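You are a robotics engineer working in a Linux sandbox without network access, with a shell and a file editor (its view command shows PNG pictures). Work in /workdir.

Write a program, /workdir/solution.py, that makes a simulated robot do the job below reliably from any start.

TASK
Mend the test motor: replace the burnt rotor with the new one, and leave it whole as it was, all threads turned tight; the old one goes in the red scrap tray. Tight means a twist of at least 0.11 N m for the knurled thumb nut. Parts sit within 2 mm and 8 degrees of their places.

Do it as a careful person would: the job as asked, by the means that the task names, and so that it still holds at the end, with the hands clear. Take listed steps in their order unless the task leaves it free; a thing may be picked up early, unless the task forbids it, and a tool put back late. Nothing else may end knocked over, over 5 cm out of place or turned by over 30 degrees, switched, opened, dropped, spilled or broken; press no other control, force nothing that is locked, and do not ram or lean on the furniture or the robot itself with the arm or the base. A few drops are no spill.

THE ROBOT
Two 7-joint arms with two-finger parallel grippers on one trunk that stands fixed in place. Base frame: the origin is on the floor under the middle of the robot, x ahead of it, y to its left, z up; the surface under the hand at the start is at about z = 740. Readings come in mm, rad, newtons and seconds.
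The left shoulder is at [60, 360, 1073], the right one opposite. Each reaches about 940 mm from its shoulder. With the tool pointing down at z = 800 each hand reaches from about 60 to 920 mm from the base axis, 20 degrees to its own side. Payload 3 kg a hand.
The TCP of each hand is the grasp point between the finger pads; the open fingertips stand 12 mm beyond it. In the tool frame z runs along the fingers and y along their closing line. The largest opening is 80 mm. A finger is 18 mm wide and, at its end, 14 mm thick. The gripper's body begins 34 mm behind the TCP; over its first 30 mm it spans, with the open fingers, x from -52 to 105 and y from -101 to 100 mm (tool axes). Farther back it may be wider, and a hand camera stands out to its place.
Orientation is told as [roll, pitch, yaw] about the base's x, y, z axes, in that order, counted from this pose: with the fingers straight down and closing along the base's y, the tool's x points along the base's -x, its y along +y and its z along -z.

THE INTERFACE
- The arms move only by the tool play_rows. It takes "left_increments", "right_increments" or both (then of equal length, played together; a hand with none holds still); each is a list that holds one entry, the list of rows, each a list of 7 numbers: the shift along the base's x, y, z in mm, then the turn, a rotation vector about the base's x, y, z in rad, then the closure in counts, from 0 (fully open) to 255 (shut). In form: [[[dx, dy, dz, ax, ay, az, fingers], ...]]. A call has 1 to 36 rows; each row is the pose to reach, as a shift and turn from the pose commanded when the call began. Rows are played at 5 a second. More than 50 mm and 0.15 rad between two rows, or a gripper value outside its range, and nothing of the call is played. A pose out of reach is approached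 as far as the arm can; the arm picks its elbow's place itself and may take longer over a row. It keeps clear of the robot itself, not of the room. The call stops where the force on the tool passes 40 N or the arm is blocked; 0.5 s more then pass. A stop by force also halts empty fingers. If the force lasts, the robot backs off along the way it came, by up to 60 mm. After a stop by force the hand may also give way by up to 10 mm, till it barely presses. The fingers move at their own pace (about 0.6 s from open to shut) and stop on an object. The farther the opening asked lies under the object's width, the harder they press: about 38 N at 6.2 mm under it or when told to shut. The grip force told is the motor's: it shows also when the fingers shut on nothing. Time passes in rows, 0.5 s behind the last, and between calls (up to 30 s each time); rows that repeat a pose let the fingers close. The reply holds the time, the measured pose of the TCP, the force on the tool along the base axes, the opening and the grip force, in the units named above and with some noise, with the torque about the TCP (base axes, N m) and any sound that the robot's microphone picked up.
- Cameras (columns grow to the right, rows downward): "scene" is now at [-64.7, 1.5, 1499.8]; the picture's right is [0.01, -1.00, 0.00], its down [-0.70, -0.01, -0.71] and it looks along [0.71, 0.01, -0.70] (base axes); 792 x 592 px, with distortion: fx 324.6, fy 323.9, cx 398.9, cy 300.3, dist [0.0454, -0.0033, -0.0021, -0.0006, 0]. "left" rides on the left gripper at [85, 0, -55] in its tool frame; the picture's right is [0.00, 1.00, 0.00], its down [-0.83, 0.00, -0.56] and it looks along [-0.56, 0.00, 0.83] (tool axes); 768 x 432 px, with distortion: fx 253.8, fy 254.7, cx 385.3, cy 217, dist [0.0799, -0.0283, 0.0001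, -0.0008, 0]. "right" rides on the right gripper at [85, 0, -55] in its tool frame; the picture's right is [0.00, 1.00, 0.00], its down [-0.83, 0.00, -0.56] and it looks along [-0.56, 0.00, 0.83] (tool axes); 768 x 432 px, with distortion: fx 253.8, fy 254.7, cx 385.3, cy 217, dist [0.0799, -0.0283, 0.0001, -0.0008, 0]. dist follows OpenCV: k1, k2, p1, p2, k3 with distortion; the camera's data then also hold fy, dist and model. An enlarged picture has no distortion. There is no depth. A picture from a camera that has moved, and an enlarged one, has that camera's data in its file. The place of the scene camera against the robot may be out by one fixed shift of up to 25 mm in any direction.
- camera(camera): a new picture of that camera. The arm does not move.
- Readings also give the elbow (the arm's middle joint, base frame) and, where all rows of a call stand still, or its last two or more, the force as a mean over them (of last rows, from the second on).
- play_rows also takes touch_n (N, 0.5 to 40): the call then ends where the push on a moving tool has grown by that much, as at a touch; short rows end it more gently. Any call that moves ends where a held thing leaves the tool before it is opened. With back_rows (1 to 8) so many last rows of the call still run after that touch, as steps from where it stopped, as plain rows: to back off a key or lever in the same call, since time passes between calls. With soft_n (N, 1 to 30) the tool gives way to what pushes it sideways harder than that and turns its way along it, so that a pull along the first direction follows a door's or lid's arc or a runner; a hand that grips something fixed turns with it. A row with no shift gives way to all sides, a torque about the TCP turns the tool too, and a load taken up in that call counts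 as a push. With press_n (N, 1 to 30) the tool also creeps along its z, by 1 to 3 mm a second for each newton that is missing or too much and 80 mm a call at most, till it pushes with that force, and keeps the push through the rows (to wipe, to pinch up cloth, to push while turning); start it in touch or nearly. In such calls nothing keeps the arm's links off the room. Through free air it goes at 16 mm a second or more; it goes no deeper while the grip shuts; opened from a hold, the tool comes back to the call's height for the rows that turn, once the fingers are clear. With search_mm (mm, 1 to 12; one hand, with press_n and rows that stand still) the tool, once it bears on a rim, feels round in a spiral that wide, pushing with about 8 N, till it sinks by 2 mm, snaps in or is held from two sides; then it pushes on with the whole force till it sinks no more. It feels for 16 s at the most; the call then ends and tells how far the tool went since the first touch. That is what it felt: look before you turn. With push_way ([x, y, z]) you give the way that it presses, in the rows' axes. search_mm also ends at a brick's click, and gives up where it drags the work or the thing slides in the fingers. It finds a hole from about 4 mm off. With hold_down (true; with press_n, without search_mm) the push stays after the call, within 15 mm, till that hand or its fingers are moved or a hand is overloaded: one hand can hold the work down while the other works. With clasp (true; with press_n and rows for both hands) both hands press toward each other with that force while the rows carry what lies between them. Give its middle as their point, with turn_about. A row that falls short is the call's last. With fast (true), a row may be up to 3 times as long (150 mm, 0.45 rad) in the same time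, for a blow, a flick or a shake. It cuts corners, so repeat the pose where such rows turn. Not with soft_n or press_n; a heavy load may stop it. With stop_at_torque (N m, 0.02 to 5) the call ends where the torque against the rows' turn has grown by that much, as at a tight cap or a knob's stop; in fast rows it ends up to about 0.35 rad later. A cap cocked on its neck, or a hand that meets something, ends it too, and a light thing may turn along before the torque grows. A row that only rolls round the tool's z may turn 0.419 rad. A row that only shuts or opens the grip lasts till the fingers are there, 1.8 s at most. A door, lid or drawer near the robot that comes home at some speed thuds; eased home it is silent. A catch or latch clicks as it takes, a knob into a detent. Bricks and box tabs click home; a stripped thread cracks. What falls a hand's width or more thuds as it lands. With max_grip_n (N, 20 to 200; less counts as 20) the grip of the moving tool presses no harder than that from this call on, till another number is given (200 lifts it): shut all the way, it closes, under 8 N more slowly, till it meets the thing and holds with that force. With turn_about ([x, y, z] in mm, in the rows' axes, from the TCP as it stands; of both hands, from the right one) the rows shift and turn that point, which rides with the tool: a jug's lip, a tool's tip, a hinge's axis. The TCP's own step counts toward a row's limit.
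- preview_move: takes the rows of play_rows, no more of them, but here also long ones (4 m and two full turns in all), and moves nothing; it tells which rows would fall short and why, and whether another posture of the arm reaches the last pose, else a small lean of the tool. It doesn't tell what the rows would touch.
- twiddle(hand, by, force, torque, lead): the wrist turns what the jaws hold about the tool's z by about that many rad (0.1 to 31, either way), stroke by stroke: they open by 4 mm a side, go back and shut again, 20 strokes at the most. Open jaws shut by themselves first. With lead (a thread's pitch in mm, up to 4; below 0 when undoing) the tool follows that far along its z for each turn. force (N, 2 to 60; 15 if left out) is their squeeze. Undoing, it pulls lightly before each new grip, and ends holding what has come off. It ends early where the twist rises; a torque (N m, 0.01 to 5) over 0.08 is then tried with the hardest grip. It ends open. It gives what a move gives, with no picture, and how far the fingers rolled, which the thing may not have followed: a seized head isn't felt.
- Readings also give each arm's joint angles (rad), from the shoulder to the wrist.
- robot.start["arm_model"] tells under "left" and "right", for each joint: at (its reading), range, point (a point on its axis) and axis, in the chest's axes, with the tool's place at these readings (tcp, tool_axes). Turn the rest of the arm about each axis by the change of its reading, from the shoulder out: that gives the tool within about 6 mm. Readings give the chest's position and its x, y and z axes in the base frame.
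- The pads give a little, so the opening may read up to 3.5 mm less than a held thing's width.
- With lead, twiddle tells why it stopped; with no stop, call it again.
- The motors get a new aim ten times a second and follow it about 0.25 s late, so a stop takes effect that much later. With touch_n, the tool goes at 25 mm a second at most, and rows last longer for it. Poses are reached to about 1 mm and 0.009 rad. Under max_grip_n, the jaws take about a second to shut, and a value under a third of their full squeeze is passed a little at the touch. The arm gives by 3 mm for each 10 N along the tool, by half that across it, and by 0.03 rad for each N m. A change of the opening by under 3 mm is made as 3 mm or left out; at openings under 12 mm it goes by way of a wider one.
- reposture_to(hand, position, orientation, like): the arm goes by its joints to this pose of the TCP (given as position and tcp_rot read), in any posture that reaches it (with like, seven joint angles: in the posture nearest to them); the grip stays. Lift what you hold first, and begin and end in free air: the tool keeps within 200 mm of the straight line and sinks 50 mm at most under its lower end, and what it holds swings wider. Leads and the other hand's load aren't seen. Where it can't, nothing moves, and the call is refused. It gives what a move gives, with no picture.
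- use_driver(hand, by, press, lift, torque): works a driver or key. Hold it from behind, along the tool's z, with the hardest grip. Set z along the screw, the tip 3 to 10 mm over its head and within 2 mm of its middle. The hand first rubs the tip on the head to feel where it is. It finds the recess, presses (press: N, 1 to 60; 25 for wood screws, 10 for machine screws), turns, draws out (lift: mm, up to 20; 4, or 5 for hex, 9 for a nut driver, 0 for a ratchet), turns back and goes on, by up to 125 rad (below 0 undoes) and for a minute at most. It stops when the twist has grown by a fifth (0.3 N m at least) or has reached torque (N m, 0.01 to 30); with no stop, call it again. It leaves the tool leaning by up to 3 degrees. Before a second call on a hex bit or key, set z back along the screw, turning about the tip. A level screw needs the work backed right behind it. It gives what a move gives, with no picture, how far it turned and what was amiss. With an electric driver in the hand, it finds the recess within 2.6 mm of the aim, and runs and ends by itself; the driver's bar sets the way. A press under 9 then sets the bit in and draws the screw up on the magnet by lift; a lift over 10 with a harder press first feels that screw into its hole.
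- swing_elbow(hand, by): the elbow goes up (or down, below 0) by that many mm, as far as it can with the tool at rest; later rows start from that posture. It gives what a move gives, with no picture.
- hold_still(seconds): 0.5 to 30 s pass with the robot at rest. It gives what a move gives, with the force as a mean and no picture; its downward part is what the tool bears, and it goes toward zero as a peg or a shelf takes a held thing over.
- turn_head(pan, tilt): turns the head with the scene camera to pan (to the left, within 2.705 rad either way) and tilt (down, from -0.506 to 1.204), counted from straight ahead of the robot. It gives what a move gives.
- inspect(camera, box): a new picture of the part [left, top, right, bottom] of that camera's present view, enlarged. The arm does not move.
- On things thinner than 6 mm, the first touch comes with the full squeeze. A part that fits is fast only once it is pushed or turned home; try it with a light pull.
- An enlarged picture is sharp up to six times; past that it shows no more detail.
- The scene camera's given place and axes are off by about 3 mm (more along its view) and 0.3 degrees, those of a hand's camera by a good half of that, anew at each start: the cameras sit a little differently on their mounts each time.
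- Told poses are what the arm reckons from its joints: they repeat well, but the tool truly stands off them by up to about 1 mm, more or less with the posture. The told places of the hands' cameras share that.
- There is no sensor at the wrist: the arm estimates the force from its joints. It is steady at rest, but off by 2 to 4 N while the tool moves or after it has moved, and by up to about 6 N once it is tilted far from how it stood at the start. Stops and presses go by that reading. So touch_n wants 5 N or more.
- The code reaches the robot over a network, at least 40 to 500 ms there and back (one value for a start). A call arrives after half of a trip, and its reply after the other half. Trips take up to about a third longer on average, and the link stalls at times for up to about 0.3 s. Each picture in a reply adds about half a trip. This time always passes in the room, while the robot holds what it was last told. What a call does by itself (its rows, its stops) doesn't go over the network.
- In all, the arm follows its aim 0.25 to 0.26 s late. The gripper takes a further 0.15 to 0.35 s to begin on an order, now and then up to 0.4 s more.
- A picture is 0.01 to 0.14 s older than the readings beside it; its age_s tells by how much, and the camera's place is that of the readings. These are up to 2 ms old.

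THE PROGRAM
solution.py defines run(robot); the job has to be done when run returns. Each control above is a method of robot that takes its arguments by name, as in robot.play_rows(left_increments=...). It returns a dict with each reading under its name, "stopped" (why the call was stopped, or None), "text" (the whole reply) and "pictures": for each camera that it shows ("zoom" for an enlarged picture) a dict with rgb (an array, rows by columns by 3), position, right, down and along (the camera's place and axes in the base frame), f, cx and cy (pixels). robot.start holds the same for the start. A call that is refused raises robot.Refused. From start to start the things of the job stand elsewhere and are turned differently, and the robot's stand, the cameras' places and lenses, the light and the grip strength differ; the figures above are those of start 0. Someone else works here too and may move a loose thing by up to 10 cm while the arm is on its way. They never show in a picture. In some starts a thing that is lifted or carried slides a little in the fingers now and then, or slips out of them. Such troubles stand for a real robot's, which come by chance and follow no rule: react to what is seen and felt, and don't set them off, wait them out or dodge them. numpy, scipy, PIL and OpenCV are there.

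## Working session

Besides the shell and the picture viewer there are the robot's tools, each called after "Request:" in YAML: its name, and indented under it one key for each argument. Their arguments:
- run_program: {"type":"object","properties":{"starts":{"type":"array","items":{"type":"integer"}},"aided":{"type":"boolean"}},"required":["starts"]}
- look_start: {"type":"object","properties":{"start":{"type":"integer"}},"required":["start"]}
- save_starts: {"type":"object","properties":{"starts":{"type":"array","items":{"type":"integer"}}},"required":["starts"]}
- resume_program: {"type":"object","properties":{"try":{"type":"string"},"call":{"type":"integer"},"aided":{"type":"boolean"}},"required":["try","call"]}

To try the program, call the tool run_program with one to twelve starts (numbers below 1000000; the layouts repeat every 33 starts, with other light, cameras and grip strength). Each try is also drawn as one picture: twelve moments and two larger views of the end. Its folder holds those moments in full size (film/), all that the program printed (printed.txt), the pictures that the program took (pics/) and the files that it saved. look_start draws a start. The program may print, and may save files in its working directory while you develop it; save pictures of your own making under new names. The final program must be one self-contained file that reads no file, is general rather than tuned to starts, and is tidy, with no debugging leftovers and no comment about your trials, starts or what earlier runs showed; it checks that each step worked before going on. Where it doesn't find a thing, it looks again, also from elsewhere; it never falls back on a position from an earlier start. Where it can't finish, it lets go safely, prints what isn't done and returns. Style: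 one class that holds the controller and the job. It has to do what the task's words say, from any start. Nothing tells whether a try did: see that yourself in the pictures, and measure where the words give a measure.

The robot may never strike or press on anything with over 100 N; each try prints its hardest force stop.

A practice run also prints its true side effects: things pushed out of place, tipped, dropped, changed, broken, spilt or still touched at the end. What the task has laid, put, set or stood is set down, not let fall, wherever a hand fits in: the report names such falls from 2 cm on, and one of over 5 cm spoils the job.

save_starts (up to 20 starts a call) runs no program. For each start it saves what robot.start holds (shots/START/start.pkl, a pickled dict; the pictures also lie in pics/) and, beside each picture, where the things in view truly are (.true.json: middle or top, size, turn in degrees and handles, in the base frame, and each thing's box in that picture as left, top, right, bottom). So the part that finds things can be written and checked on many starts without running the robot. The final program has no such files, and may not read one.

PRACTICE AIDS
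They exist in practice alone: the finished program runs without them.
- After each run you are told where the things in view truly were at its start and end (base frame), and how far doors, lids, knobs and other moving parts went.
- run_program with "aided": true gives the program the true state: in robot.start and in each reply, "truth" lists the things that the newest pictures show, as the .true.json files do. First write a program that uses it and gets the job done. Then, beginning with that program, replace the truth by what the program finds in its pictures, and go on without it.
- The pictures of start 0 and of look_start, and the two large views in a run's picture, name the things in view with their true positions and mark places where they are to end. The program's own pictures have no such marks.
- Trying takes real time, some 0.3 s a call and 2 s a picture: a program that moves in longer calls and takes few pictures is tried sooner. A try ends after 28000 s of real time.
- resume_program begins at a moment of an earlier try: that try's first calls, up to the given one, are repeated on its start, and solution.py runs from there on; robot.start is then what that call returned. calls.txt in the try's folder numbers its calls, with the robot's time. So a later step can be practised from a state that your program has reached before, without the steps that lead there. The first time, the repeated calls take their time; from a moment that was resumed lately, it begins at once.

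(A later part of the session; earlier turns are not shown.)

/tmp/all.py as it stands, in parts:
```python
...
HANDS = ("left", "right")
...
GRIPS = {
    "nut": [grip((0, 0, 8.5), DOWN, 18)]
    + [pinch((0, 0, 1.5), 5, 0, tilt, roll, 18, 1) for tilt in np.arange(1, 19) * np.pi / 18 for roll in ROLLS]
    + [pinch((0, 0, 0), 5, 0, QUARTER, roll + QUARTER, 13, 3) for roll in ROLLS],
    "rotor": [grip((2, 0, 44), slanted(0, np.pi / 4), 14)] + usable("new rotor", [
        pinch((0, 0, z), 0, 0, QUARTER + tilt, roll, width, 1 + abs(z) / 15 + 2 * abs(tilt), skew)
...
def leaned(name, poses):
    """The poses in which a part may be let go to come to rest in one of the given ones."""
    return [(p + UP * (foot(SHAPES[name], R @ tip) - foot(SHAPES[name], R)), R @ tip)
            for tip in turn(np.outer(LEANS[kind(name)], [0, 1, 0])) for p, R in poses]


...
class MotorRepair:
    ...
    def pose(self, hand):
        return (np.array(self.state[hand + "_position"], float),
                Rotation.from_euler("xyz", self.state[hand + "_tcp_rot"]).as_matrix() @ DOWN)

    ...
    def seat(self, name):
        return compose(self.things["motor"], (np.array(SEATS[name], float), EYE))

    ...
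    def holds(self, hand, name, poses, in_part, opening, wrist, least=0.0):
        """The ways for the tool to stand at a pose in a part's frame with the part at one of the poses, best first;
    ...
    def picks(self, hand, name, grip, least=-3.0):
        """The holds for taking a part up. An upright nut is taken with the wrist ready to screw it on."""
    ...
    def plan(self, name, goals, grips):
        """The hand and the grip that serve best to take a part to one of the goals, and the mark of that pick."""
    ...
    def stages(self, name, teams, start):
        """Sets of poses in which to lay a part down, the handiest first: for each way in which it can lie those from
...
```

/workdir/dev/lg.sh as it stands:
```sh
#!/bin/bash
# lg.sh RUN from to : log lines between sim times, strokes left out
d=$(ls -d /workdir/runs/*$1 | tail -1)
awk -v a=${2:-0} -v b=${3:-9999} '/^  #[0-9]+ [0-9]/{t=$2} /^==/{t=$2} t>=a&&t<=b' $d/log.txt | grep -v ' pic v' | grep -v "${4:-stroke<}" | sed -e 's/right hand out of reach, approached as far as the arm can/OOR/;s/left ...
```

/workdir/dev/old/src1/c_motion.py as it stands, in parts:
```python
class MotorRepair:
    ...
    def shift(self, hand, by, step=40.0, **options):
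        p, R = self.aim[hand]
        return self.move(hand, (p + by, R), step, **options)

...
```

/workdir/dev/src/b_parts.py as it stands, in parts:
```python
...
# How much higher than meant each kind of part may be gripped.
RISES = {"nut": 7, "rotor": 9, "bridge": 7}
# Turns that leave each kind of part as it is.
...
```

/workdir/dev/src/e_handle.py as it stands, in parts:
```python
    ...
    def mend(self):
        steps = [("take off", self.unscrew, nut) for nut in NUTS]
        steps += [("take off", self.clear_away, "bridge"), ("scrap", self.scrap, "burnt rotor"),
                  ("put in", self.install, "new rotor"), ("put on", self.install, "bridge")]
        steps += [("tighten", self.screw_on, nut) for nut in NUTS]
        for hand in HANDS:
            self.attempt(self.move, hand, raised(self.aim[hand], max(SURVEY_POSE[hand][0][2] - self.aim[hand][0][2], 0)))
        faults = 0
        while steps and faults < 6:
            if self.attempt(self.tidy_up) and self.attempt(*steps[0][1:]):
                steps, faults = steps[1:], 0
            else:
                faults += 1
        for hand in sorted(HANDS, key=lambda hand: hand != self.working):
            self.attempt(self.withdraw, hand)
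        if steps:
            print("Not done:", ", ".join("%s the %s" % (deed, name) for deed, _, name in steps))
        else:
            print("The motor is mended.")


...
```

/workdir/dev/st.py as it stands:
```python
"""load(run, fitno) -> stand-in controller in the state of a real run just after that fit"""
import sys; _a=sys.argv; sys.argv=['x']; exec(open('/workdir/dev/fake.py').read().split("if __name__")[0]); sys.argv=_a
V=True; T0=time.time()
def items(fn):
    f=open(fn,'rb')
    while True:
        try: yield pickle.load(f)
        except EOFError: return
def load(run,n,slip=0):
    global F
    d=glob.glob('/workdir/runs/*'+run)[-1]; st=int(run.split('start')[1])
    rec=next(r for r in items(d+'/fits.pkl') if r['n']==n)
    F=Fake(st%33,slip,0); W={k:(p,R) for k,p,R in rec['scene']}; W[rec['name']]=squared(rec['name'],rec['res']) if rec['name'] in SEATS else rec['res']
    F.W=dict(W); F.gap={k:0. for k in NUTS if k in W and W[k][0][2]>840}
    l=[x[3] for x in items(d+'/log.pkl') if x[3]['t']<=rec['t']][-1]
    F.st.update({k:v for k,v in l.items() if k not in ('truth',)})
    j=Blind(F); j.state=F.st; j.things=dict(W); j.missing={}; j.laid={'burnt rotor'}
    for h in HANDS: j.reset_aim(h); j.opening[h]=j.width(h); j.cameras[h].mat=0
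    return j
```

```bash
cd /workdir/dev; W=200 ./lg.sh 029_start22 0 790 | awk '!/spot /||$5>0.45' | grep -v twist | cut -c1-170 | head -90
```

```text
== 0.0 screw_on right nut cpu 1
 #1 588.6 travel<sweep_out l 21 [787.6,162.4,846.4] [-0.284,-0.201,-0.829] F [-0.6,-0.5,1.0] w 80.0 0.0 0.188 -0.805 
 #2 593.4 travel<sweep_out l 21 [794.7,129.5,847.4] [0.002,-0.154,2.882] F [1.7,1.5,1.4] w 80.0 0.1 0.368 -3.009 
 #3 594.4 travel<sweep_out l 1 [795.5,129.7,812.2] [0.002,-0.152,2.875] F [-1.3,-1.2,-1.1] w 80.0 0.1 0.358 -3.019 
 #4 595.1 sweep_out<take l 1 [792.6,130.9,793.1] [0.002,-0.15,2.876] F [-1.1,-1.7,-1.1] w 80.0 0.0 0.356 -3.012 
 #5 597.1 feel<sweep_out l 7 [788.4,132.3,762.2] [0.002,-0.152,2.885] F [1.1,0.3,0.9] w 80.0 0.1 0.351 -3.0 
 #6 601.9 feel<sweep_out l 21 [804.6,192.3,763.1] [0.003,-0.152,2.883] F [0.0,-1.7,-0.3] w 80.0 0.1 0.342 -3.079 
 #7 604.7 feel<sweep_out l 7 [810.7,212.3,762.7] [0.003,-0.15,2.883] F [-0.9,0.0,1.7] w 80.0 0.0 0.335 -3.11 
 #8 606.5 sweep_out<take l 6 [788.9,130.9,762.6] [-0.004,-0.145,2.88] F [-0.5,0.0,3.4] w 80.0 0.0 0.347 -2.998 
 #9 607.9 sweep_out<take l 4 [795.7,128.9,811.3] [-0.002,-0.147,2.88] F [-0.6,0.4,-0.8] w 80.0 0.0 0.354 -3.011 
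 #10 608.8 travel<lookout l swing_elbow [795.7,128.9,811.5] [-0.002,-0.147,2.88] F [-0.6,0.5,-0.6] w 80.0 0.1 0.354 -3.011 ['OOR: row 1']
 #11 611.2 travel<lookout l 9 [738.4,151.7,939.2] [0.002,0.347,-2.615] F [0.3,0.2,-0.3] w 80.0 0.0 0.141 -1.923 
 #13 614.2 travel<lookout l 7 [717.7,43.1,939.9] [0.002,0.702,-2.096] F [-0.9,2.8,-0.1] w 80.0 0.1 -0.042 -1.162 
 fit1 spot right nut q 0.53 at [794.1 165.4 746.9] z [ 0.35 0.48 -0.8 ] moved [-0.7 -0.6 1.1] [-0. -0.01 -0.01] ERR [-0.9 0.4 0.9] tilt 180
 fit2 spot right nut q 0.46 at [794.6 165.6 746.6] z [-0. 0. -1.] moved [0.4 0.2 0. ] [0. 0. 0.] ERR [-0.4 0.6 0.6] tilt 180
 fit3 spot right nut q 0.53 at [794.3 165.4 747.4] z [-0.13 -0.13 -0.98] moved [-0.1 -0. 0.5] [ 0.04 -0.05 0. ] ERR [-0.7 0.4 1.4] tilt 180
 fit4 spot right nut q 0.52 at [794.5 165.6 746.6] z [-0. -0. -1.] moved [0.1 0.3 0. ] [-0. 0. -0.01] ERR [-0.5 0.6 0.6] tilt 180
 fit5 spot right nut q 0.54 at [794.5 165.4 748.1] z [ 0.07 -0.1 -0.99] moved [ 0.2 -0.2 0.7] [ 0. 0.01 -0. ] ERR [-0.5 0.4 2.1] tilt 180
 fit6 spot right nut q 0.51 at [794.4 165.7 746.6] z [ 0. -0. -1.] moved [-0.1 0.2 0. ] [-0. -0. 0.01] ERR [-0.6 0.7 0.6] tilt 180
 fit7 spot right nut q 0.45 at [793.8 165.7 748.1] z [0.93 0.36 0.04] moved [ 0.1 -0. 1.2] [-0. 0.01 0.02] ERR [-1.2 0.7 2.1] tilt 180
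 fit8 spot right nut q 0.43 at [793.8 165.5 749.1] z [ 0.94 0.35 -0. ] moved [ 0. -0.1 0. ] [-0. 0. -0.01] ERR [-1.2 0.5 3.1] tilt 180
 fit9 spot right nut q 0.41 at [794.8 166.9 749. ] z [-0.41 -0.91 0.09] moved [ 0.5 0.8 -0.1] [-0.02 0.01 0.02] ERR [-0.2 1.9 3. ] tilt 180
 fit10 spot right nut q 0.38 at [795.2 167.2 749.1] z [-0.4 -0.91 0. ] moved [ 0.4 0.4 -0. ] [-0. 0. 0.] ERR [0.2 2.2 3.1] tilt 180
 fit11 spot right nut q 0.57 at [795.7 167.6 746.5] z [-0.31 -0.46 0.83] moved [0.9 1.6 0.7] [-0.04 0.03 0.01] ERR [0.7 2.6 0.5] tilt 180
 fit12 spot right nut q 0.65 at [794.3 165.5 746.5] z [ 0. -0. 1.] moved [-1.4 -2.1 -0. ] [ 0. 0. -0.] ERR [-0.7 0.5 0.5] tilt 180
 fit13 spot right nut q 0.64 at [793.8 164.9 746. ] z [0.16 0.15 0.98] moved [-0.7 -0.5 -0.9] [ 0.01 -0.02 0.01] ERR [-1.2 -0.1 0. ] tilt 180
 fit14 spot right nut q 0.65 at [794.4 165.4 746.5] z [ 0. -0. 1.] moved [ 0.7 0.5 -0. ] [0. 0. 0.] ERR [-0.6 0.4 0.5] tilt 180
 fit15 spot right nut q 0.66 at [794.6 165.1 746.4] z [-0.07 0.1 0.99] moved [ 0.3 -0.5 -0.9] [0.01 0.01 0.01] ERR [-0.4 0.1 0.4] tilt 180
 fit16 spot right nut q 0.63 at [794.2 165.5 746.5] z [-0. 0. 1.] moved [-0.3 0.4 -0. ] [-0. -0. 0.] ERR [-0.8 0.5 0.5] tilt 180
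 fit17 spot right nut q 0.40 at [796.4 166.5 747.7] z [-0.93 -0.38 -0.04] moved [2.7 0.8 0.8] [-0. 0.01 0.04] ERR [1.4 1.5 1.7] tilt 180
 fit18 spot right nut q 0.41 at [795.8 166.2 749.1] z [-0.92 -0.39 0. ] moved [-0.6 -0.3 -0. ] [-0. 0. 0.01] ERR [0.8 1.2 3.1] tilt 180
 fit19 spot right nut q 0.46 at [793.6 163.8 750. ] z [ 0.38 0.92 -0.06] moved [-0.7 -2.3 0.9] [ 0.01 -0. 0.05] ERR [-1.4 -1.2 4. ] tilt 180
 fit20 spot right nut q 0.45 at [794.1 164.9 749.1] z [0.37 0.93 0. ] moved [0.5 1.1 0. ] [ 0. -0. 0.01] ERR [-0.9 -0.1 3.1] tilt 180
 fit21 spot right nut q 0.04 at [719.3 49.4 851.1] z [0. 0. 1.] moved [ 0. 0. -0.] [-0. 0. 0.] ERR [ -0.7 -63.6 3.1] tilt 0
 #15 620.7 travel<lookout l 13 [794.5,166.5,846.2] [-0.005,0.0,-1.573] F [0.0,-1.4,-1.2] w 80.0 0.0 0.133 -1.258 
 fit22 spot right nut q 0.60 at [794.3 165.4 748.4] z [ 0. -0. -1.] moved [-0.1 -0.1 1.2] [ 0.08 0.07 -0.02] ERR [-0.7 0.4 2.4] tilt 180
 fit23 spot right nut q 0.56 at [794.4 164.4 746.6] z [ 0. -0. -1.] moved [ 0. -1. 0.1] [-0. -0. 0.01] ERR [-0.6 -0.6 0.6] tilt 180
 fit24 spot right nut q 0.39 at [793.6 165.9 747.9] z [0.9 0.28 0.33] moved [-0.3 0.4 2. ] [ 0.02 -0.07 0.09] ERR [-1.4 0.9 1.9] tilt 180
 fit25 spot right nut q 0.36 at [793.2 165.7 749.1] z [0.95 0.31 0. ] moved [-0.4 -0.2 -0. ] [ 0. -0. 0.02] ERR [-1.8 0.7 3.1] tilt 180
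 fit26 spot right nut q 0.44 at [795.2 165.2 747.2] z [-0.87 0.35 0.35] moved [ 0.5 -0.3 1. ] [0.01 0.02 0.04] ERR [0.2 0.2 1.2] tilt 180
 fit27 spot right nut q 0.34 at [795.2 165.5 749. ] z [-0.91 0.42 0. ] moved [-0. 0.3 -0. ] [ 0. 0. -0.05] ERR [0.2 0.5 3. ] tilt 180
 fit28 spot right nut q 0.60 at [794.3 165.3 748.2] z [-0. 0. -1.] moved [0.1 0.2 1.6] [-0. -0.27 -0.01] ERR [-0.7 0.3 2.2] tilt 180
 fit29 spot right nut q 0.56 at [794.4 164.4 746.6] z [ 0. -0. -1.] moved [ 0. -0.9 0.1] [-0. -0. 0.] ERR [-0.6 -0.6 0.6] tilt 180
 fit30 spot right nut q 0.44 at [795.3 165.4 747.6] z [-0.89 0.3 0.34] moved [0.4 0.3 1.9] [ 0.06 0.23 -0.09] ERR [0.3 0.4 1.6] tilt 180
 fit31 spot right nut q 0.35 at [795.5 165.6 749. ] z [-0.93 0.37 -0. ] moved [ 0.2 0.2 -0. ] [-0. -0. -0.05] ERR [0.5 0.6 3. ] tilt 180
 fit32 spot right nut q 0.56 at [794.4 165.4 745.5] z [-0.01 -0. 1. ] moved [-0.1 -0.1 -1.6] [ 0.08 0.07 -0.04] ERR [-0.6 0.4 -0.5] tilt 180
 fit33 spot right nut q 0.52 at [794.4 165.6 746.2] z [-0. 0. 1.] moved [-0. 0.2 -0.3] [-0. -0. 0.03] ERR [-0.6 0.6 0.2] tilt 180
 fit34 spot right nut q 0.42 at [795.6 166.2 749. ] z [-0.9 -0.19 -0.39] moved [1.6 0.7 3.1] [ 0.01 -0.14 -0.01] ERR [0.6 1.2 3. ] tilt 180
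 fit35 spot right nut q 0.39 at [796.1 166.7 749. ] z [-0.95 -0.31 -0. ] moved [ 0.5 0.5 -0.1] [ 0. -0. 0.11] ERR [1.1 1.7 3. ] tilt 180
 fit36 spot right nut q 0.46 at [793.2 165.8 748. ] z [ 0.85 -0.31 -0.42] moved [-1.5 0.3 1.8] [0.05 0.09 0.07] ERR [-1.8 0.8 2. ] tilt 180
 fit37 spot right nut q 0.40 at [792.7 167. 749. ] z [ 0.92 -0.39 0. ] moved [-0.5 1.1 -0. ] [-0. -0. -0.05] ERR [-2.3 2. 3. ] tilt 180
 fit38 spot right nut q 0.54 at [794.4 165.4 745.5] z [0. 0. 1.] moved [ 0.1 0.2 -1.1] [-0.01 -0.27 -0.01] ERR [-0.6 0.4 -0.5] tilt 180
 fit39 spot right nut q 0.53 at [794.3 165.7 746.2] z [-0. 0. 1.] moved [-0. 0.3 -0.3] [-0. -0. -0.] ERR [-0.7 0.7 0.2] tilt 180
 fit40 spot right nut q 0.41 at [793.2 165.8 748. ] z [ 0.92 -0.24 -0.31] moved [-1.7 0.7 2.4] [ 0.06 0.19 -0.03] ERR [-1.8 0.8 2. ] tilt 180
 fit41 spot right nut q 0.40 at [792.7 166.8 749.1] z [ 0.96 -0.26 -0. ] moved [-0.4 1.1 0. ] [ 0. 0. -0.01] ERR [-2.3 1.8 3.1] tilt 180
 pick left right nut cost 1.0 [ 0. 0. -3.5] [-0. 0. 1.]
 #17 633.0 travel<pick l 2 [794.8,164.6,803.4] [0.0,0.005,-1.829] F [-1.7,-1.0,0.4] w 30.2 0.1 0.168 -1.487 
 fit42 look right nut q 0.77 at [794.3 164.6 746.5] z [ 0.01 0.01 -1. ] moved [-0.1 0.2 -0.1] [ 0.01 -0.01 -0.04] ERR [-0.7 -0.4 0.5] tilt 180
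 #19 634.9 pick<pick l 1 [794.1,164.2,784.1] [0.002,-0.002,-1.829] F [-0.1,-0.1,0.7] w 30.2 0.0 0.169 -1.489 
 #20 636.9 feel<pick l 7 [794.0,164.0,753.5] [0.002,-0.002,-1.831] F [-0.4,-0.4,-0.4] w 30.2 0.1 0.164 -1.489 
 #21 638.0 jaws<shut l 1 [794.0,164.2,753.4] [0.002,-0.002,-1.831] F [-0.6,-0.7,-0.4] w 16.8 41.3 0.164 -1.489 
 #22 639.5 pick<pick l 4 [793.8,164.3,783.0] [0.0,-0.002,-1.829] F [0.4,-1.5,-0.3] w 16.8 41.0 0.171 -1.489 
 #23 643.5 travel<bring l 16 [779.4,449.8,784.0] [0.0,0.006,-1.313] F [-0.3,-0.2,-0.4] w 16.8 40.6 0.04 -1.408 
 fit43 see_load right nut q 0.85 at [778.8 449.7 776.7] z [-0.01 0.01 -1. ] moved [ 0. -0.1 0. ] [0. 0. 0.] ERR [-0.2 -1.3 -0.3] tilt 180
 #25 644.7 set_down<take l 2 [780.0,449.8,765.2] [-0.002,-0.004,-1.313] F [0.2,-1.8,-0.4] w 16.8 40.7 0.045 -1.415 
 #26 646.4 feel<set_down l 5 [780.4,449.9,753.2] [-0.002,-0.004,-1.313] F [1.0,-0.8,1.4] w 16.8 40.7 0.045 -1.414 
 #27 647.6 jaws<release l 1 [780.1,449.8,752.4] [-0.002,-0.004,-1.313] F [1.2,-0.8,0.1] w 29.6 0.0 0.045 -1.414 
 #28 649.0 release<set_down l 4 [779.5,450.0,802.4] [-0.002,-0.004,-1.313] F [0.1,-0.2,0.1] w 29.6 0.0 0.051 -1.414 
 fit44 look right nut q 0.79 at [779.6 450.3 746.6] z [-0.01 0.02 -1. ] moved [-0.4 0.3 0.1] [ 0.01 0.01 -0.04]
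 pick left right nut cost 1.0 [ 0.87 0. -3.42] [-0.17 0. 0.98]
 #30 657.1 travel<pick l 4 [779.9,440.8,804.5] [0.003,0.175,-1.567] F [0.1,-1.0,1.1] w 29.6 0.1 -0.012 -1.492 
 fit45 look right nut q 0.67 at [779.5 450.4 746.3] z [ 0. 0.01 -1. ] moved [-0.1 0.1 -0.3] [ 0.01 -0.01 0. ]
 #32 658.3 pick<pick l 1 [779.4,444.4,784.1] [0.003,0.173,-1.565] F [0.8,-0.3,-0.8] w 29.6 0.0 -0.014 -1.491 
 #33 660.0 feel<pick l 6 [779.5,449.3,755.4] [0.003,0.173,-1.565] F [0.5,-0.6,0.9] w 29.6 0.0 -0.016 -1.491 
 #34 661.2 jaws<shut l 1 [779.3,449.4,755.1] [0.004,0.173,-1.574] F [-0.2,0.6,1.0] w 16.8 40.7 -0.014 -1.497 
 #35 662.6 pick<pick l 4 [779.3,449.2,784.7] [0.004,0.173,-1.574] F [0.8,0.6,-0.4] w 16.8 40.5 -0.009 -1.504 
 #36 663.7 travel<bring l 2 [749.7,478.7,785.2] [-0.003,0.173,-1.567] F [0.4,0.1,-0.4] w 16.8 40.7 -0.017 -1.527 
 fit46 see_load right nut q 0.77 at [749.2 479. 776.1] z [-0.01 0. -1. ] moved [-0. -0.4 -0.2] [0. 0. 0.] ERR [-0.8 -1. -0.9] tilt 180
 #38 665.0 set_down<take l 2 [749.9,479.7,768.3] [-0.003,0.174,-1.567] F [0.4,-0.1,0.0] w 16.8 40.7 -0.019 -1.524 
 #39 666.6 feel<set_down l 5 [750.4,479.0,754.8] [0.004,0.176,-1.572] F [0.6,-0.1,1.6] w 16.8 41.3 -0.021 -1.518 
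 #40 667.8 jaws<release l 1 [750.4,479.0,753.8] [0.004,0.176,-1.572] F [-0.2,-0.6,-0.3] w 29.9 0.1 -0.021 -1.518 
 #41 669.1 release<set_down l 4 [750.0,470.6,803.4] [0.004,0.176,-1.572] F [-0.7,-0.6,-1.0] w 29.9 0.1 -0.01 -1.52 
 fit47 look right nut q 0.67 at [749.6 479.9 746.3] z [ 0. 0. -1.] moved [-0.4 -0.1 -0.2] [ 0. -0. 0.01]
 pick left right nut cost 1.0 [ 0.87 0. -3.42] [-0.17 0. 0.98]
 #43 676.7 travel<pick l 1 [750.1,470.9,803.8] [0.004,0.176,-1.572] F [-1.0,-0.4,-0.9] w 29.9 0.2 -0.01 -1.52 
 fit48 look right nut q 0.73 at [749.5 480. 746.1] z [ 0. 0.01 -1. ] moved [-0.1 0. -0.2] [ 0.01 -0. -0. ]
 #45 677.7 pick<pick l 1 [749.3,474.2,784.9] [-0.003,0.173,-1.575] F [0.0,0.8,0.6] w 29.9 0.1 -0.01 -1.524 
 #46 679.7 feel<pick l 7 [749.6,479.2,755.0] [-0.003,0.173,-1.575] F [-0.2,-1.5,-0.1] w 29.9 0.1 -0.014 -1.52 
 #47 680.9 jaws<shut l 1 [749.7,479.1,754.8] [-0.003,0.173,-1.575] F [-0.3,-1.5,0.0] w 16.8 41.3 -0.014 -1.52 
 #48 682.3 pick<pick l 4 [749.5,478.3,785.0] [-0.003,0.173,-1.575] F [0.2,-0.7,-0.3] w 16.8 40.8 -0.035 -1.545 
```

```bash
cd /workdir/dev; W=200 ./lg.sh 029_start22 682 800 | grep 'pick l\|look \|==\|!!' | grep -v '#' | cut -c1-150; cat > /tmp/q.py <<'E'
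exec(open('/workdir/dev/st.py').read())
j=load('029_start22',44); name='right nut'; j.working='left'
print(j.things[name][0])
goals=[j.seat(name)]; grips=GRIPS['nut'][:1]
able = [hand for hand in HANDS if any(j.holds(hand, name, goals, g.shut, g.opening, 0) for g in grips)]; print(able)
teams = [(able or HANDS, np.max)] + [(HANDS, np.min)] * (len(able) == 1)
teams += [([hand], np.max) for hand in HANDS if [hand] != able]
for k,spots in enumerate(j.stages(name,teams,j.things[name][0])):
    pl=j.plan(name,leaned(name,spots),GRIPS['nut']); print(k,spots[0][1][2],len(spots),np.unique([s[0][:2] for s in spots],axis=0).tolist(),sorted({round(np.degrees(np.arctan2(s[1][1,2],s[1][0,2]))) for s in spots}),pl.hand,pl.mark)
    if k>4: break
for g in GRIPS['nut'][1:37:2]:
    P=j.picks('left',name,g); print(round(np.degrees(np.arccos(-g.pose[1][2,2]))),len(P),P and (round(P[0].mark,1),P[0].shift.round(1)))
E
OMP_NUM_THREADS=1 python /tmp/q.py
```

```text
 fit50 look right nut q 0.61 at [719.1 451. 746.3] z [ 0. 0. -1.] moved [-0.9 1. -0.2] [ 0.01 -0. -0.01]
 pick left right nut cost 1.0 [ 0.87 0. -3.42] [-0.17 0. 0.98]
 fit51 look right nut q 0.64 at [719.1 451. 746.2] z [ 0. 0.01 -1. ] moved [-0.1 -0. -0.1] [ 0.01 -0. -0.01]
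 fit53 look right nut q 0.70 at [689.6 480.5 746.2] z [ 0. 0.01 -1. ] moved [-0.4 0.5 -0.3] [ 0.01 -0. 0. ] ERR [-0.4 -0.5 0.2] tilt 180
 pick left right nut cost 1.0 [ 1.71 0. -3.2 ] [-0.34 0. 0.94]
 fit54 look right nut q 0.56 at [690.2 479.6 746.6] z [-0. 0. -1.] moved [ 0.6 -0.9 0.3] [0. 0.01 0.04] ERR [ 0.2 -1.4 0.6] tilt 180
 fit56 look right nut q 0.52 at [602.1 454.5 749.1] z [-0.8 -0.6 0.02] moved [2.1 4.5 0. ] [-0.02 0.02 0.12] ERR [-0.9 0.5 0.1] tilt 90
 pick left right nut cost 1.0 [3.21 0. 5.33] [-0.64 0. -0.77]
 fit57 look right nut q 0.40 at [602.2 455. 748.8] z [-0.8 -0.6 0. ] moved [ 0.1 0.5 -0.2] [ 0.01 -0.02 0.01] ERR [-0.8 1. -0.2] tilt 90
 fit59 look right nut q 0.45 at [659.7 452.4 746.4] z [ 0. -0. 1.] moved [-0.3 2.4 -0.1] [0. 0. 0.] ERR [-0.3 -0.6 0.4] tilt 0
 pick left right nut cost 0.0 [0. 0. 8.5] [ 0. 0. -1.]
 fit60 look right nut q 0.81 at [660. 454.4 746.3] z [-0.01 0.01 1. ] moved [ 0.3 2. -0.1] [-0.01 -0.01 -0.04] ERR [0. 1.4 0.3] tilt 0
[779.6 450.3 746.6]
['left', 'right']
0 [0. 0. 1.] 36 [[720.0, 450.0], [750.0, 480.0], [810.0, 420.0], [810.0, 480.0], [840.0, 420.0]] [0] None -inf
1 [0. 0. 1.] 36 [[720.0, 450.0], [750.0, 480.0], [810.0, 420.0], [810.0, 480.0], [840.0, 420.0]] [0] None -inf
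2 [0. 0. 1.] 36 [[720.0, -180.0], [750.0, -180.0], [780.0, -180.0], [810.0, -150.0], [810.0, -120.0]] [0] None -inf
3 [1. 0. 0.] 36 [[630.0, 420.0], [630.0, 450.0], [660.0, 450.0], [660.0, 480.0], [690.0, 450.0], [690.0, 480.0], [720.0, 450.0], [720.0, 480.0], [750.0, 480.0], [810.0, 480.0], [840.0, 450.0], [840.0, 480.0], [870.0, 450.0], [870.0, 480.0]] [60, 90, 120, 150, 180] None -inf
4 [1. 0. 0.] 36 [[630.0, 420.0], [630.0, 450.0], [660.0, 450.0], [660.0, 480.0], [690.0, 450.0], [690.0, 480.0], [720.0, 450.0], [720.0, 480.0], [750.0, 480.0], [810.0, 480.0], [840.0, 450.0], [840.0, 480.0], [870.0, 450.0], [870.0, 480.0]] [60, 90, 120, 150, 180] None -inf
5 [1. 0. 0.] 36 [[660.0, -180.0], [690.0, -180.0], [720.0, -180.0], [750.0, -210.0], [750.0, -180.0], [780.0, -180.0], [810.0, -180.0], [810.0, -150.0], [810.0, -120.0], [810.0, -90.0], [810.0, -60.0], [810.0, -30.0], [840.0, -180.0], [840.0, -150.0], [840.0, -120.0], [840.0, -90.0], [840.0, -60.0], [870.0, -180.0], [870.0, -150.0], [870.0, -120.0], [870.0, -90.0], [870.0, -60.0], [900.0, -180.0], [900.0, -150.0]] [-120, -90, -60, 150] None -inf
10 0 []
20 0 []
30 0 []
40 0 []
50 0 []
60 0 []
70 0 []
80 0 []
90 0 []
100 0 []
110 0 []
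120 0 []
130 0 []
140 0 []
150 0 []
160 17 (np.float64(11.6), array([0. , 0. , 6.1]))
170 22 (np.float64(11.6), array([0. , 0. , 4.9]))
180 22 (np.float64(11.6), array([0. , 0. , 3.5]))
```

```bash
cd /workdir/dev; sed -i 's/RISES = {"nut": 7,/RISES = {"nut": 9,/' src/b_parts.py; OMP_NUM_THREADS=1 python /tmp/q.py | cut -c1-40,200- | head -30; OMP_NUM_THREADS=1 python mkres.py 028_start22 149 "step(j.screw_on,'right nut')"
```

```text
[779.6 450.3 746.6]
['left', 'right']
0 [0. 0. 1.] 36 [[720.0, 450.0], [750.0,
1 [0. 0. 1.] 36 [[720.0, 450.0], [750.0,
2 [0. 0. 1.] 36 [[720.0, -180.0], [750.0
3 [1. 0. 0.] 36 [[630.0, 420.0], [630.0,, 480.0], [870.0, 450.0], [870.0, 480.0]] [60, 90, 120, 150, 180] left 6.2593559198191
4 [1. 0. 0.] 36 [[630.0, 420.0], [630.0,, 480.0], [870.0, 450.0], [870.0, 480.0]] [60, 90, 120, 150, 180] left 6.2593559198191
5 [1. 0. 0.] 36 [[660.0, -180.0], [690.0], [810.0, -30.0], [840.0, -180.0], [840.0, -150.0], [840.0, -120.0], [840.0, -90.0], [840.0, -60.0], [870.0, -180.0], [870.0, -150.0], [870.0, -120.0], [870.0, -90.0], [870.0, -60.0], [900.0, -180.0], [900.0, -150.0]] [-120, -90, -60, 150] None -inf
10 0 []
20 0 []
30 0 []
40 0 []
50 0 []
60 0 []
70 0 []
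80 0 []
90 0 []
100 0 []
110 0 []
120 0 []
130 4 (np.float64(6.3), array([0. , 0. ,
140 4 (np.float64(11.6), array([0. , 0. 
150 5 (np.float64(11.6), array([0., 0., 
160 17 (np.float64(11.6), array([0. , 0.
170 22 (np.float64(11.6), array([0. , 0.
180 22 (np.float64(11.6), array([0. , 0.
resume 028_start22 call 273
```

Request:
resume_program:
  try: "028_start22"
  call: 273
  aided: true

```text
start 22: the program ran to its end; ended at 976 s after 194 calls; force stops 0; side effects: none; picture: runs/030_start22/film.png
truly, at the start (base frame, mm): motor frame middle [720.0, 80.0, 798.0], turned 90.0 degrees; field stator middle [720.0, 80.0, 793.0], turned 90.0 degrees; new rotor middle [651.0, 16.0, 754.0], turned 173.0 degrees; bearing bridge middle [720.0, 80.0, 827.0], turned 90.0 degrees; knurled thumb nut middle [720.0, 47.0, 848.0], turned 90.0 degrees; knurled thumb nut middle [720.0, 113.0, 848.0], turned 90.0 degrees; burnt rotor middle [720.0, 80.0, 798.0], turned 90.0 degrees; red scrap tray top [720.0, 305.0, 743.0], turned 90.0 degrees; leaflet middle [510.0, 38.0, 873.0], turned 89.0 degrees; rotor holder middle [720.0, -100.0, 748.0], turned 90.0 degrees; red scrap tray middle [720.0, 305.0, 760.0], turned 90.0 degrees
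truly, at the end (base frame, mm): motor frame middle [720.0, 80.0, 798.0], turned 89.0 degrees; field stator middle [719.0, 81.0, 793.0], turned 89.0 degrees; new rotor middle [720.0, 80.0, 798.0], turned 133.0 degrees; bearing bridge middle [720.0, 80.0, 827.0], turned 90.0 degrees; knurled thumb nut middle [720.0, 47.0, 848.0], turned -44.0 degrees; knurled thumb nut middle [720.0, 113.0, 848.0], turned -163.0 degrees; burnt rotor middle [713.0, 307.0, 758.0], turned 179.0 degrees; red scrap tray top [720.0, 305.0, 743.0], turned 90.0 degrees; leaflet middle [510.0, 38.0, 873.0], turned 89.0 degrees; rotor holder middle [720.0, -100.0, 748.0], turned 90.0 degrees; red scrap tray middle [720.0, 305.0, 760.0], turned 90.0 degrees
Trouble at 691: the left arm finds no clear way
Trouble at 708: the right nut has slipped from the fingers
done screw_on right nut
```

```bash
cd /workdir/dev; W=200 ./lg.sh 030_start22 0 900 | grep 'pick l\|look \|see_\|shut\|==\|!!' | cut -c1-150
```

```text
== 0.0 screw_on right nut cpu 1
 pick left right nut cost 1.0 [ 0. 0. -3.5] [-0. 0. 1.]
 #17 633.7 travel<pick l 2 [794.4,165.3,803.3] [-0.003,-0.002,-1.569] F [0.4,-0.6,0.2] w 30.2 0.1 0.127 -1.251 
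 fit42 look right nut q 0.78 at [794.4 165. 746.3] z [-0. 0. -1.] moved [-0.1 -0.6 -0.3] [ 0. 0. -0.01] ERR [-0.6 0. 0.3] tilt 180
 #19 634.7 pick<pick l 1 [794.4,164.8,784.2] [-0.001,-0.002,-1.569] F [-0.1,0.2,0.1] w 30.2 0.0 0.126 -1.25 
 #20 636.8 feel<pick l 7 [794.7,164.9,753.5] [-0.003,-0.002,-1.569] F [-0.5,-0.2,-0.2] w 30.2 0.0 0.122 -1.251 
 #21 638.2 jaws<shut l 1 [794.7,164.9,753.3] [-0.003,-0.002,-1.569] F [-0.7,-0.7,-0.1] w 16.8 41.4 0.122 -1.251 
 #22 639.6 pick<pick l 4 [794.6,164.9,782.8] [-0.003,-0.002,-1.569] F [0.1,-1.6,-0.3] w 16.8 41.1 0.127 -1.25 
 fit43 see_load right nut q 0.87 at [779.9 449.3 776.4] z [-0. 0. -1.] moved [ 0.1 -0.1 0.4] [ 0. 0. -0.] ERR [-0.1 -0.7 -0.6] tilt 180
 fit44 look right nut q 0.81 at [779.4 450.5 746.2] z [-0. 0. -1.] moved [-0.6 0.5 -0.4] [0. 0.01 0.06] ERR [ 0.4 -0.5 0.2] tilt 180
 pick left right nut cost 1.0 [ 3.83 0. -1.71] [-0.77 0. 0.64]
 #30 657.7 travel<pick l 21 [779.5,485.8,791.0] [-0.347,0.656,1.035] F [-1.1,-1.9,0.6] w 29.6 0.0 0.007 0.524 
 #31 659.2 travel<pick l 4 [779.7,492.4,788.2] [0.0,0.876,1.567] F [0.6,-0.1,1.0] w 29.6 0.0 0.021 0.934 
 fit45 look right nut q 0.64 at [778.9 450.8 745.9] z [-0. -0.01 -1. ] moved [-0.5 0.3 -0.3] [-0.01 0. -0. ] ERR [-0.1 -0.2 -0.1] tilt 180
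 #33 660.2 pick<pick l 1 [778.5,477.4,774.9] [-0.002,0.876,1.567] F [1.1,-1.4,1.0] w 29.6 0.0 0.026 0.916 
 #34 662.0 feel<pick l 6 [779.2,454.4,755.9] [-0.002,0.876,1.565] F [0.1,-0.4,1.4] w 29.6 0.1 0.037 0.906 
 #35 663.2 jaws<shut l 1 [779.1,454.4,755.9] [-0.002,0.876,1.565] F [0.2,-0.7,1.4] w 16.5 41.1 0.037 0.906 
 #36 664.6 pick<pick l 4 [778.8,454.4,785.5] [0.0,0.876,1.567] F [0.9,0.1,0.8] w 16.5 41.5 0.037 0.913 
 fit46 see_load right nut q 0.67 at [657.5 480.2 781.2] z [-0.95 -0. -0.32] moved [-1.2 -0. 0.1] [-0. 0.03 0. ] ERR [-0.5 0.2 0.2] tilt 108
 fit47 look right nut q 0.52 at [661.4 481. 749. ] z [-1. 0. -0.] moved [ 1.4 1. -0. ] [ 0. -0. -0.] ERR [-1.6 1. 0. ] tilt 90
 pick left right nut cost 1.0 [3.21 0. 5.33] [-0.64 0. -0.77]
 #46 682.3 travel<pick l swing_elbow [685.2,480.2,804.7] [0.0,-0.325,3.14] F [0.8,-1.5,1.2] w 30.4 0.1 0.22 -3.183 ['OOR: row 1']
 #47 687.3 travel<pick l 21 [613.7,445.7,1035.7] [-0.026,0.044,-0.496] F [-0.7,-0.9,-0.4] w 30.4 0.1 -0.068 -0.651 
 #48 688.8 travel<pick l 4 [599.9,439.5,1079.6] [0.002,0.002,0.001] F [-0.3,-0.3,0.5] w 30.4 0.0 -0.073 -0.141 
!! TROUBLE the left arm finds no clear way
== 690.7 screw_on right nut cpu 34
 pick left right nut cost 1.0 [5. 0. 1.5] [-1. 0. -0.]
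 #51 699.4 travel<pick l 21 [654.9,477.8,828.6] [0.002,-0.001,-2.871] F [-0.1,-0.8,-0.1] w 30.4 0.1 0.23 -2.932 
 #52 700.3 travel<pick l 2 [659.5,480.6,804.3] [-0.005,0.002,3.134] F [-0.6,-1.4,0.2] w 30.4 0.2 0.264 -3.159 
 fit48 look right nut q 0.63 at [661.6 481.3 748.7] z [-1. 0. 0.01] moved [ 0.3 0.3 -0.4] [0. 0.01 0. ] ERR [-1.4 1.3 -0.3] tilt 90
 #54 701.4 pick<pick l 1 [659.8,480.8,783.3] [-0.002,-0.005,3.14] F [0.0,-0.3,0.0] w 30.4 0.0 0.251 -3.147 
 #55 703.1 feel<pick l 6 [660.1,481.9,753.6] [-0.002,-0.005,3.14] F [-0.6,-0.9,0.7] w 30.4 0.1 0.232 -3.133 
 #56 704.4 jaws<shut l 1 [660.0,481.9,753.6] [-0.002,-0.005,3.14] F [-0.9,-1.0,0.6] w 16.5 41.0 0.232 -3.133 
 #57 705.7 pick<pick l 4 [659.7,481.5,783.9] [0.0,-0.012,3.138] F [-0.6,-0.3,-0.6] w 16.5 41.4 0.26 -3.147 
!! TROUBLE the right nut has slipped from the fingers
== 726.8 screw_on right nut cpu 43
 pick left right nut cost 1.0 [5. 0. 1.5] [-1. 0. -0.]
 #68 737.4 travel<pick l 16 [668.4,476.1,804.4] [0.003,0.0,-2.136] F [0.1,-0.4,0.2] w 29.9 0.1 0.318 -2.114 
 fit90 look right nut q 0.64 at [668.1 476.2 749. ] z [-0.53 -0.84 0.01] moved [-1.3 -0.4 -0.1] [-0.01 0.01 -0. ] ERR [-0.9 -0.8 -0. ] tilt 90
 #70 738.3 pick<pick l 1 [667.4,475.1,783.6] [-0.002,-0.007,-2.133] F [-0.9,-0.7,0.2] w 29.9 0.2 0.304 -2.101 
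 #71 740.1 feel<pick l 6 [666.9,474.6,753.9] [-0.002,-0.009,-2.133] F [-0.2,-0.3,0.7] w 29.9 0.0 0.281 -2.087 
 #72 741.3 jaws<shut l 1 [667.8,475.1,754.0] [-0.002,-0.007,-2.133] F [-0.4,-0.7,0.5] w 16.5 41.2 0.281 -2.087 
 #73 742.7 pick<pick l 4 [667.1,474.7,784.0] [0.0,-0.007,-2.133] F [-0.1,0.9,0.4] w 16.5 40.8 0.307 -2.1 
 fit91 see_load right nut q 0.41 at [719.6 451.2 779.1] z [ 0.01 0.98 -0.22] moved [-0. 0.4 0.1] [-0.22 0. -0. ] ERR [-0.4 2.2 0.1] tilt 91
 fit92 look right nut q 0.82 at [719.8 451.7 749.2] z [0. 1. 0.01] moved [-0.2 1.7 0.1] [ 0.01 -0. -0. ] ERR [-0.2 1.7 0.2] tilt 90
 pick left right nut cost 1.0 [3.21 0. 5.33] [-0.64 0. -0.77]
 #82 757.2 travel<pick l swing_elbow [719.9,439.1,803.9] [-0.002,-0.218,1.571] F [0.3,-1.3,0.2] w 29.6 0.0 -0.278 1.576 ['OOR: row 1']
 #83 760.2 travel<pick l 8 [720.8,494.0,788.0] [0.011,0.864,1.574] F [1.1,-1.5,0.7] w 29.6 0.0 0.246 0.857 
 fit93 look right nut q 0.52 at [719.9 450.3 749.1] z [-0. 1. -0.] moved [ 0.1 -1.4 -0.1] [-0.01 -0. 0.01] ERR [-0.1 0.3 0.1] tilt 90
 #85 762.0 pick<pick l 1 [719.8,479.4,774.4] [0.005,0.872,1.579] F [1.1,-2.0,1.7] w 29.6 0.0 0.255 0.845 
 #86 763.8 feel<pick l 6 [719.5,455.9,755.6] [0.002,0.882,1.576] F [-0.5,-0.7,2.3] w 29.6 0.1 0.269 0.831 
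 #87 765.0 jaws<shut l 1 [719.4,456.0,755.5] [0.002,0.882,1.576] F [-0.5,-0.7,2.3] w 16.8 41.8 0.269 0.831 
 #88 766.4 pick<pick l 4 [719.7,456.1,785.9] [0.002,0.88,1.576] F [1.9,-1.5,2.3] w 16.8 40.8 0.271 0.85 
 fit94 see_load right nut q 0.60 at [689.3 479.6 779. ] z [ 0.15 -0.27 0.95] moved [-0.2 0.2 0.6] [-0.03 -0.02 -0. ] ERR [-0.7 -0.4 1. ] tilt 19
 fit95 look right nut q 0.64 at [688.6 481.4 746.4] z [ 0.01 -0.01 1. ] moved [-1.4 1.4 -0.1] [0.01 0.01 0.04] ERR [-0.4 -0.6 0.4] tilt 0
 pick left right nut cost 0.0 [0. 0. 8.5] [ 0. 0. -1.]
 #97 779.7 travel<pick l swing_elbow [680.5,496.9,802.7] [-0.005,-0.311,-1.044] F [-0.1,-1.0,0.9] w 29.6 0.1 0.45 -1.435 ['OOR: row 1']
 #98 784.5 travel<pick l 21 [688.1,482.8,804.3] [-0.012,0.028,1.585] F [-0.2,-1.0,0.7] w 29.6 0.1 -0.288 1.159 
 #99 785.7 travel<pick l 2 [688.8,481.1,804.6] [0.002,0.0,1.834] F [1.1,-0.8,0.3] w 29.6 0.0 -0.356 1.41 
 fit96 look right nut q 0.80 at [688.1 483.1 746.3] z [-0. 0.01 1. ] moved [-0.5 1.7 -0.2] [-0.01 -0.01 -0.03] ERR [-0.9 1.1 0.3] tilt 0
 #101 786.7 pick<pick l 1 [688.3,483.2,785.1] [0.0,0.0,1.833] F [0.1,-0.3,0.3] w 29.6 0.1 -0.34 1.396 
 #102 788.7 feel<pick l 7 [688.5,483.3,755.1] [0.0,0.0,1.833] F [-0.6,-1.6,1.0] w 29.6 0.0 -0.316 1.384 
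 #103 789.7 jaws<shut l 1 [688.6,483.3,754.7] [0.0,0.0,1.833] F [-0.7,-1.5,1.0] w 17.1 40.8 -0.316 1.384 
 #104 791.1 pick<pick l 4 [687.9,483.3,784.5] [0.002,0.0,1.831] F [0.9,0.0,-0.2] w 17.1 40.9 -0.34 1.395 
 fit97 see_load right nut q 0.81 at [718.9 49.8 873.1] z [-0. 0. 1.] moved [-0. 0. 0.4] [-0. 0. 0.] ERR [-0.1 1.8 -0.9] tilt 0
 fit98 see_motor motor q 0.64 at [719.9 81.5 739.7] z [-0. -0. 1.] moved [ 0.9 -0.8 -0.3] [ 0. -0. 0.] ERR [-0.1 1.5 -0.3] tilt 0
 fit99 see_load right nut q 0.93 at [719.7 49.3 859.6] z [-0.01 -0. 1. ] moved [ 0. 0.1 -0. ] [ 0. -0. 0.] ERR [-0.3 2.3 -0.4] tilt 0
 fit100 see_motor motor q 0.59 at [719.8 82.7 740.2] z [-0. -0. 1.] moved [-0.1 1.2 0.2] [-0. -0. 0.] ERR [-0.2 2.7 0.2] tilt 0
 fit101 see_motor motor q 0.72 at [720. 81.9 739.7] z [-0. -0. 1.] moved [ 0.1 -0.8 -0.3] [ 0. -0. 0.01] ERR [-0. 1.9 -0.3] tilt 0
 fit102 look right nut q 0.94 at [720.3 48.9 851.7] z [-0. 0. 1.] moved [ 0.2 -0. -0.7] [-0. -0. -0.] ERR [ 0.3 1.9 -0.3] tilt 0
```

```bash
cd /workdir/dev; grep -ho "heard: [a-z ,]*" ../runs/02[6-8]_*/log.txt | sort | uniq -c; cat tw.py | head -20; python tw.py 028 | cut -c1-170 | head -24; sed -i 's/while steps and faults < 6:/while steps and faults < 8:/' src/e_handle.py; export OMP_NUM_THREADS=1; (timeout 500 python fake.py -s 0.15 -r 3 0 1 2 3 4 5 6 7 > /tmp/o1 2>&1 &); timeout 500 python fake.py -s 0.15 -r 3 8 9 10 11 12 13 14 15 > /tmp/o2 2>&1; sleep 5; cat /tmp/o1 /tmp/o2 | grep -v '^==\|slipped\|mended' | cut -c1-150
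```

```text
      6 heard: thud
import glob,re,sys,numpy as np
free,slip=[],[]
for d in sorted(glob.glob('/workdir/runs/%s_*'%sys.argv[1])):
    seqs=[];cur=None
    for l in open(d+'/log.txt'):
        if l.startswith('==') :
            if 'screw_on' in l: cur=[]; seqs.append(cur)
            else: cur=None
        m=re.match(r'  twist (\S+) after (\S+)',l)
        if m and cur is not None: cur.append((float(m[1]),float(m[2])))
    for s in seqs:
        if not s: continue
        t,a=np.array(s).T; c=np.cumsum(a)+5.2
        print(d[-7:],'%.0f'%c[-1],' '.join('%d'%round(x*100)+('|' if c0-a0<38.5<=c0 else '') for x,c0,a0 in zip(t,c,a)))
        free+=list(t[(c<37)&(a<2)]); slip+=list(t[(c>41.5)])
for n,x in(('free',free),('slip',slip)):
    x=np.array(x)
    if len(x): print(n,len(x),x.mean().round(3),x.std().round(3),(x>0.11).mean().round(2))
start13 43 -11 14 9 16 -3 -2 -27 -25 19| 20 22 5 -23
start13 50 -3 -3 -1 -3 -2 -2 2 -4 -3| -21 0 7 12 1 -34 9 4 21 -1 16
start18 53 0 -2 -2 -2 -1 -1 3 -3 15| 9 9 8 10 6 2 8 3 1 7 18 4 7 12
start18 44 -2 0 -3 -1 0 6 10 2 7| 25 -4 0 23 21
start22 47 -9 -6 2 -2 -4 -4 18 -16 10| 28 10 3 2 3 35 3 13
start24 48 -5 -2 1 1 2 -2 -1 7 -4| 1 4 9 7 7 17 9 16 18
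start24 48 1 2 -22 4 -6 8 0 -3 3| 5 9 1 2 20 13 -4 3 25
start27 49 -2 -2 -1 -2 -3 1 -2 3 2| 6 11 22 4 6 5 21 2 6 30
start27 53 -6 -2 -2 -2 -2 -2 -2 12 9| 7 4 11 6 2 7 18 13 3 -2 8 0 9 18
start28 43 -4 -12 -15 -4 8 -4 -5 -4 18| 17 14 14 14
start28 43 1 -1 -3 -3 -1 15 9 6 16| 7 34 16 -4
start42 43 -2 -6 14 11 -2 12 13 7 14| 10 7 17 12
start42 54 0 -2 -3 -1 -3 -4 6 3 8| -1 -1 1 -1 -5 8 8 4 -4 6 12 5 -3 12 12
start46 43 2 -6 -2 -3 1 4 2 5 10| 15 26 8 22
start46 16 1 -6
start46 47 1 -3 -1 3 2 11 -1 -3 7| 9 5 1 14 17 -1 4 21
start55 61 -3 -1 -5 -1 -1 -2 -3 -1 10| 2 11 6 12 5 -2 5 5 5 6 9 -2 4 7 7 0 9 5 16 2 1 23
start55 44 -5 -10 4 -3 0 3 8 9 10| 15 19 -1 1 13
start57 44 -3 -2 -4 1 -2 -2 0 -1 10| 9 14 24 8 18
start57 51 0 -6 1 1 -3 1 5 0 5| 6 -3 19 10 8 1 -1 17 4 -6 4 25
free 19 0.018 0.09 0.11
slip 129 0.079 0.091 0.33
    0 OK sim 577 cpu 9 pics 39 slips 0 worst (0.2, 'right nut', 527.1)
    1 OK sim 606 cpu 8 pics 39 slips 0 worst (0.3, 'left nut', 354.7)
   !! touch right bridge -3.0 [ 740.1 -305.3  755.7] holding None
    8 OK sim 744 cpu 39 pics 57 slips 3 worst (-3.0, 'bridge', 355.1)
    9 OK sim 636 cpu 14 pics 48 slips 3 worst (0.4, 'left nut', 458.1)
    10 OK sim 598 cpu 9 pics 39 slips 0 worst (-0.1, 'motor', 293.5)
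   reposture right
Trouble: the right arm finds no clear way
   !! cannot follow right [ 681.9 -291.7 1080. ]
Trouble: the right arm was stopped: out of reach
   !! cannot follow right [ 681.9 -291.7 1080. ]
Trouble: the right arm was stopped: out of reach
   !! cannot follow right [ 681.9 -291.7 1080. ]
Trouble: the right arm was stopped: out of reach
   !! cannot follow right [ 681.9 -291.7  947.1]
Trouble: the right arm was stopped: out of reach
   !! cannot follow right [ 681.9 -291.7  947.1]
Trouble: the right arm was stopped: out of reach
   !! cannot follow right [ 681.9 -291.7  947.1]
Trouble: the right arm was stopped: out of reach
   !! cannot follow right [ 681.9 -291.7  947.1]
Trouble: the right arm was stopped: out of reach
Not done: tighten the right nut
    11 FAILED sim 515 cpu 17 pics 44 slips 1 worst (0.3, 'left nut', 22.0)
    12 OK sim 588 cpu 10 pics 40 slips 1 worst (0.4, 'right nut', 537.9)
    13 OK sim 578 cpu 10 pics 40 slips 1 worst (0.2, 'left nut', 399.7)
    14 OK sim 822 cpu 54 pics 71 slips 5 worst (0.2, 'right nut', 711.7)
    15 OK sim 595 cpu 8 pics 39 slips 0 worst (0.2, 'left nut', 424.0)
```

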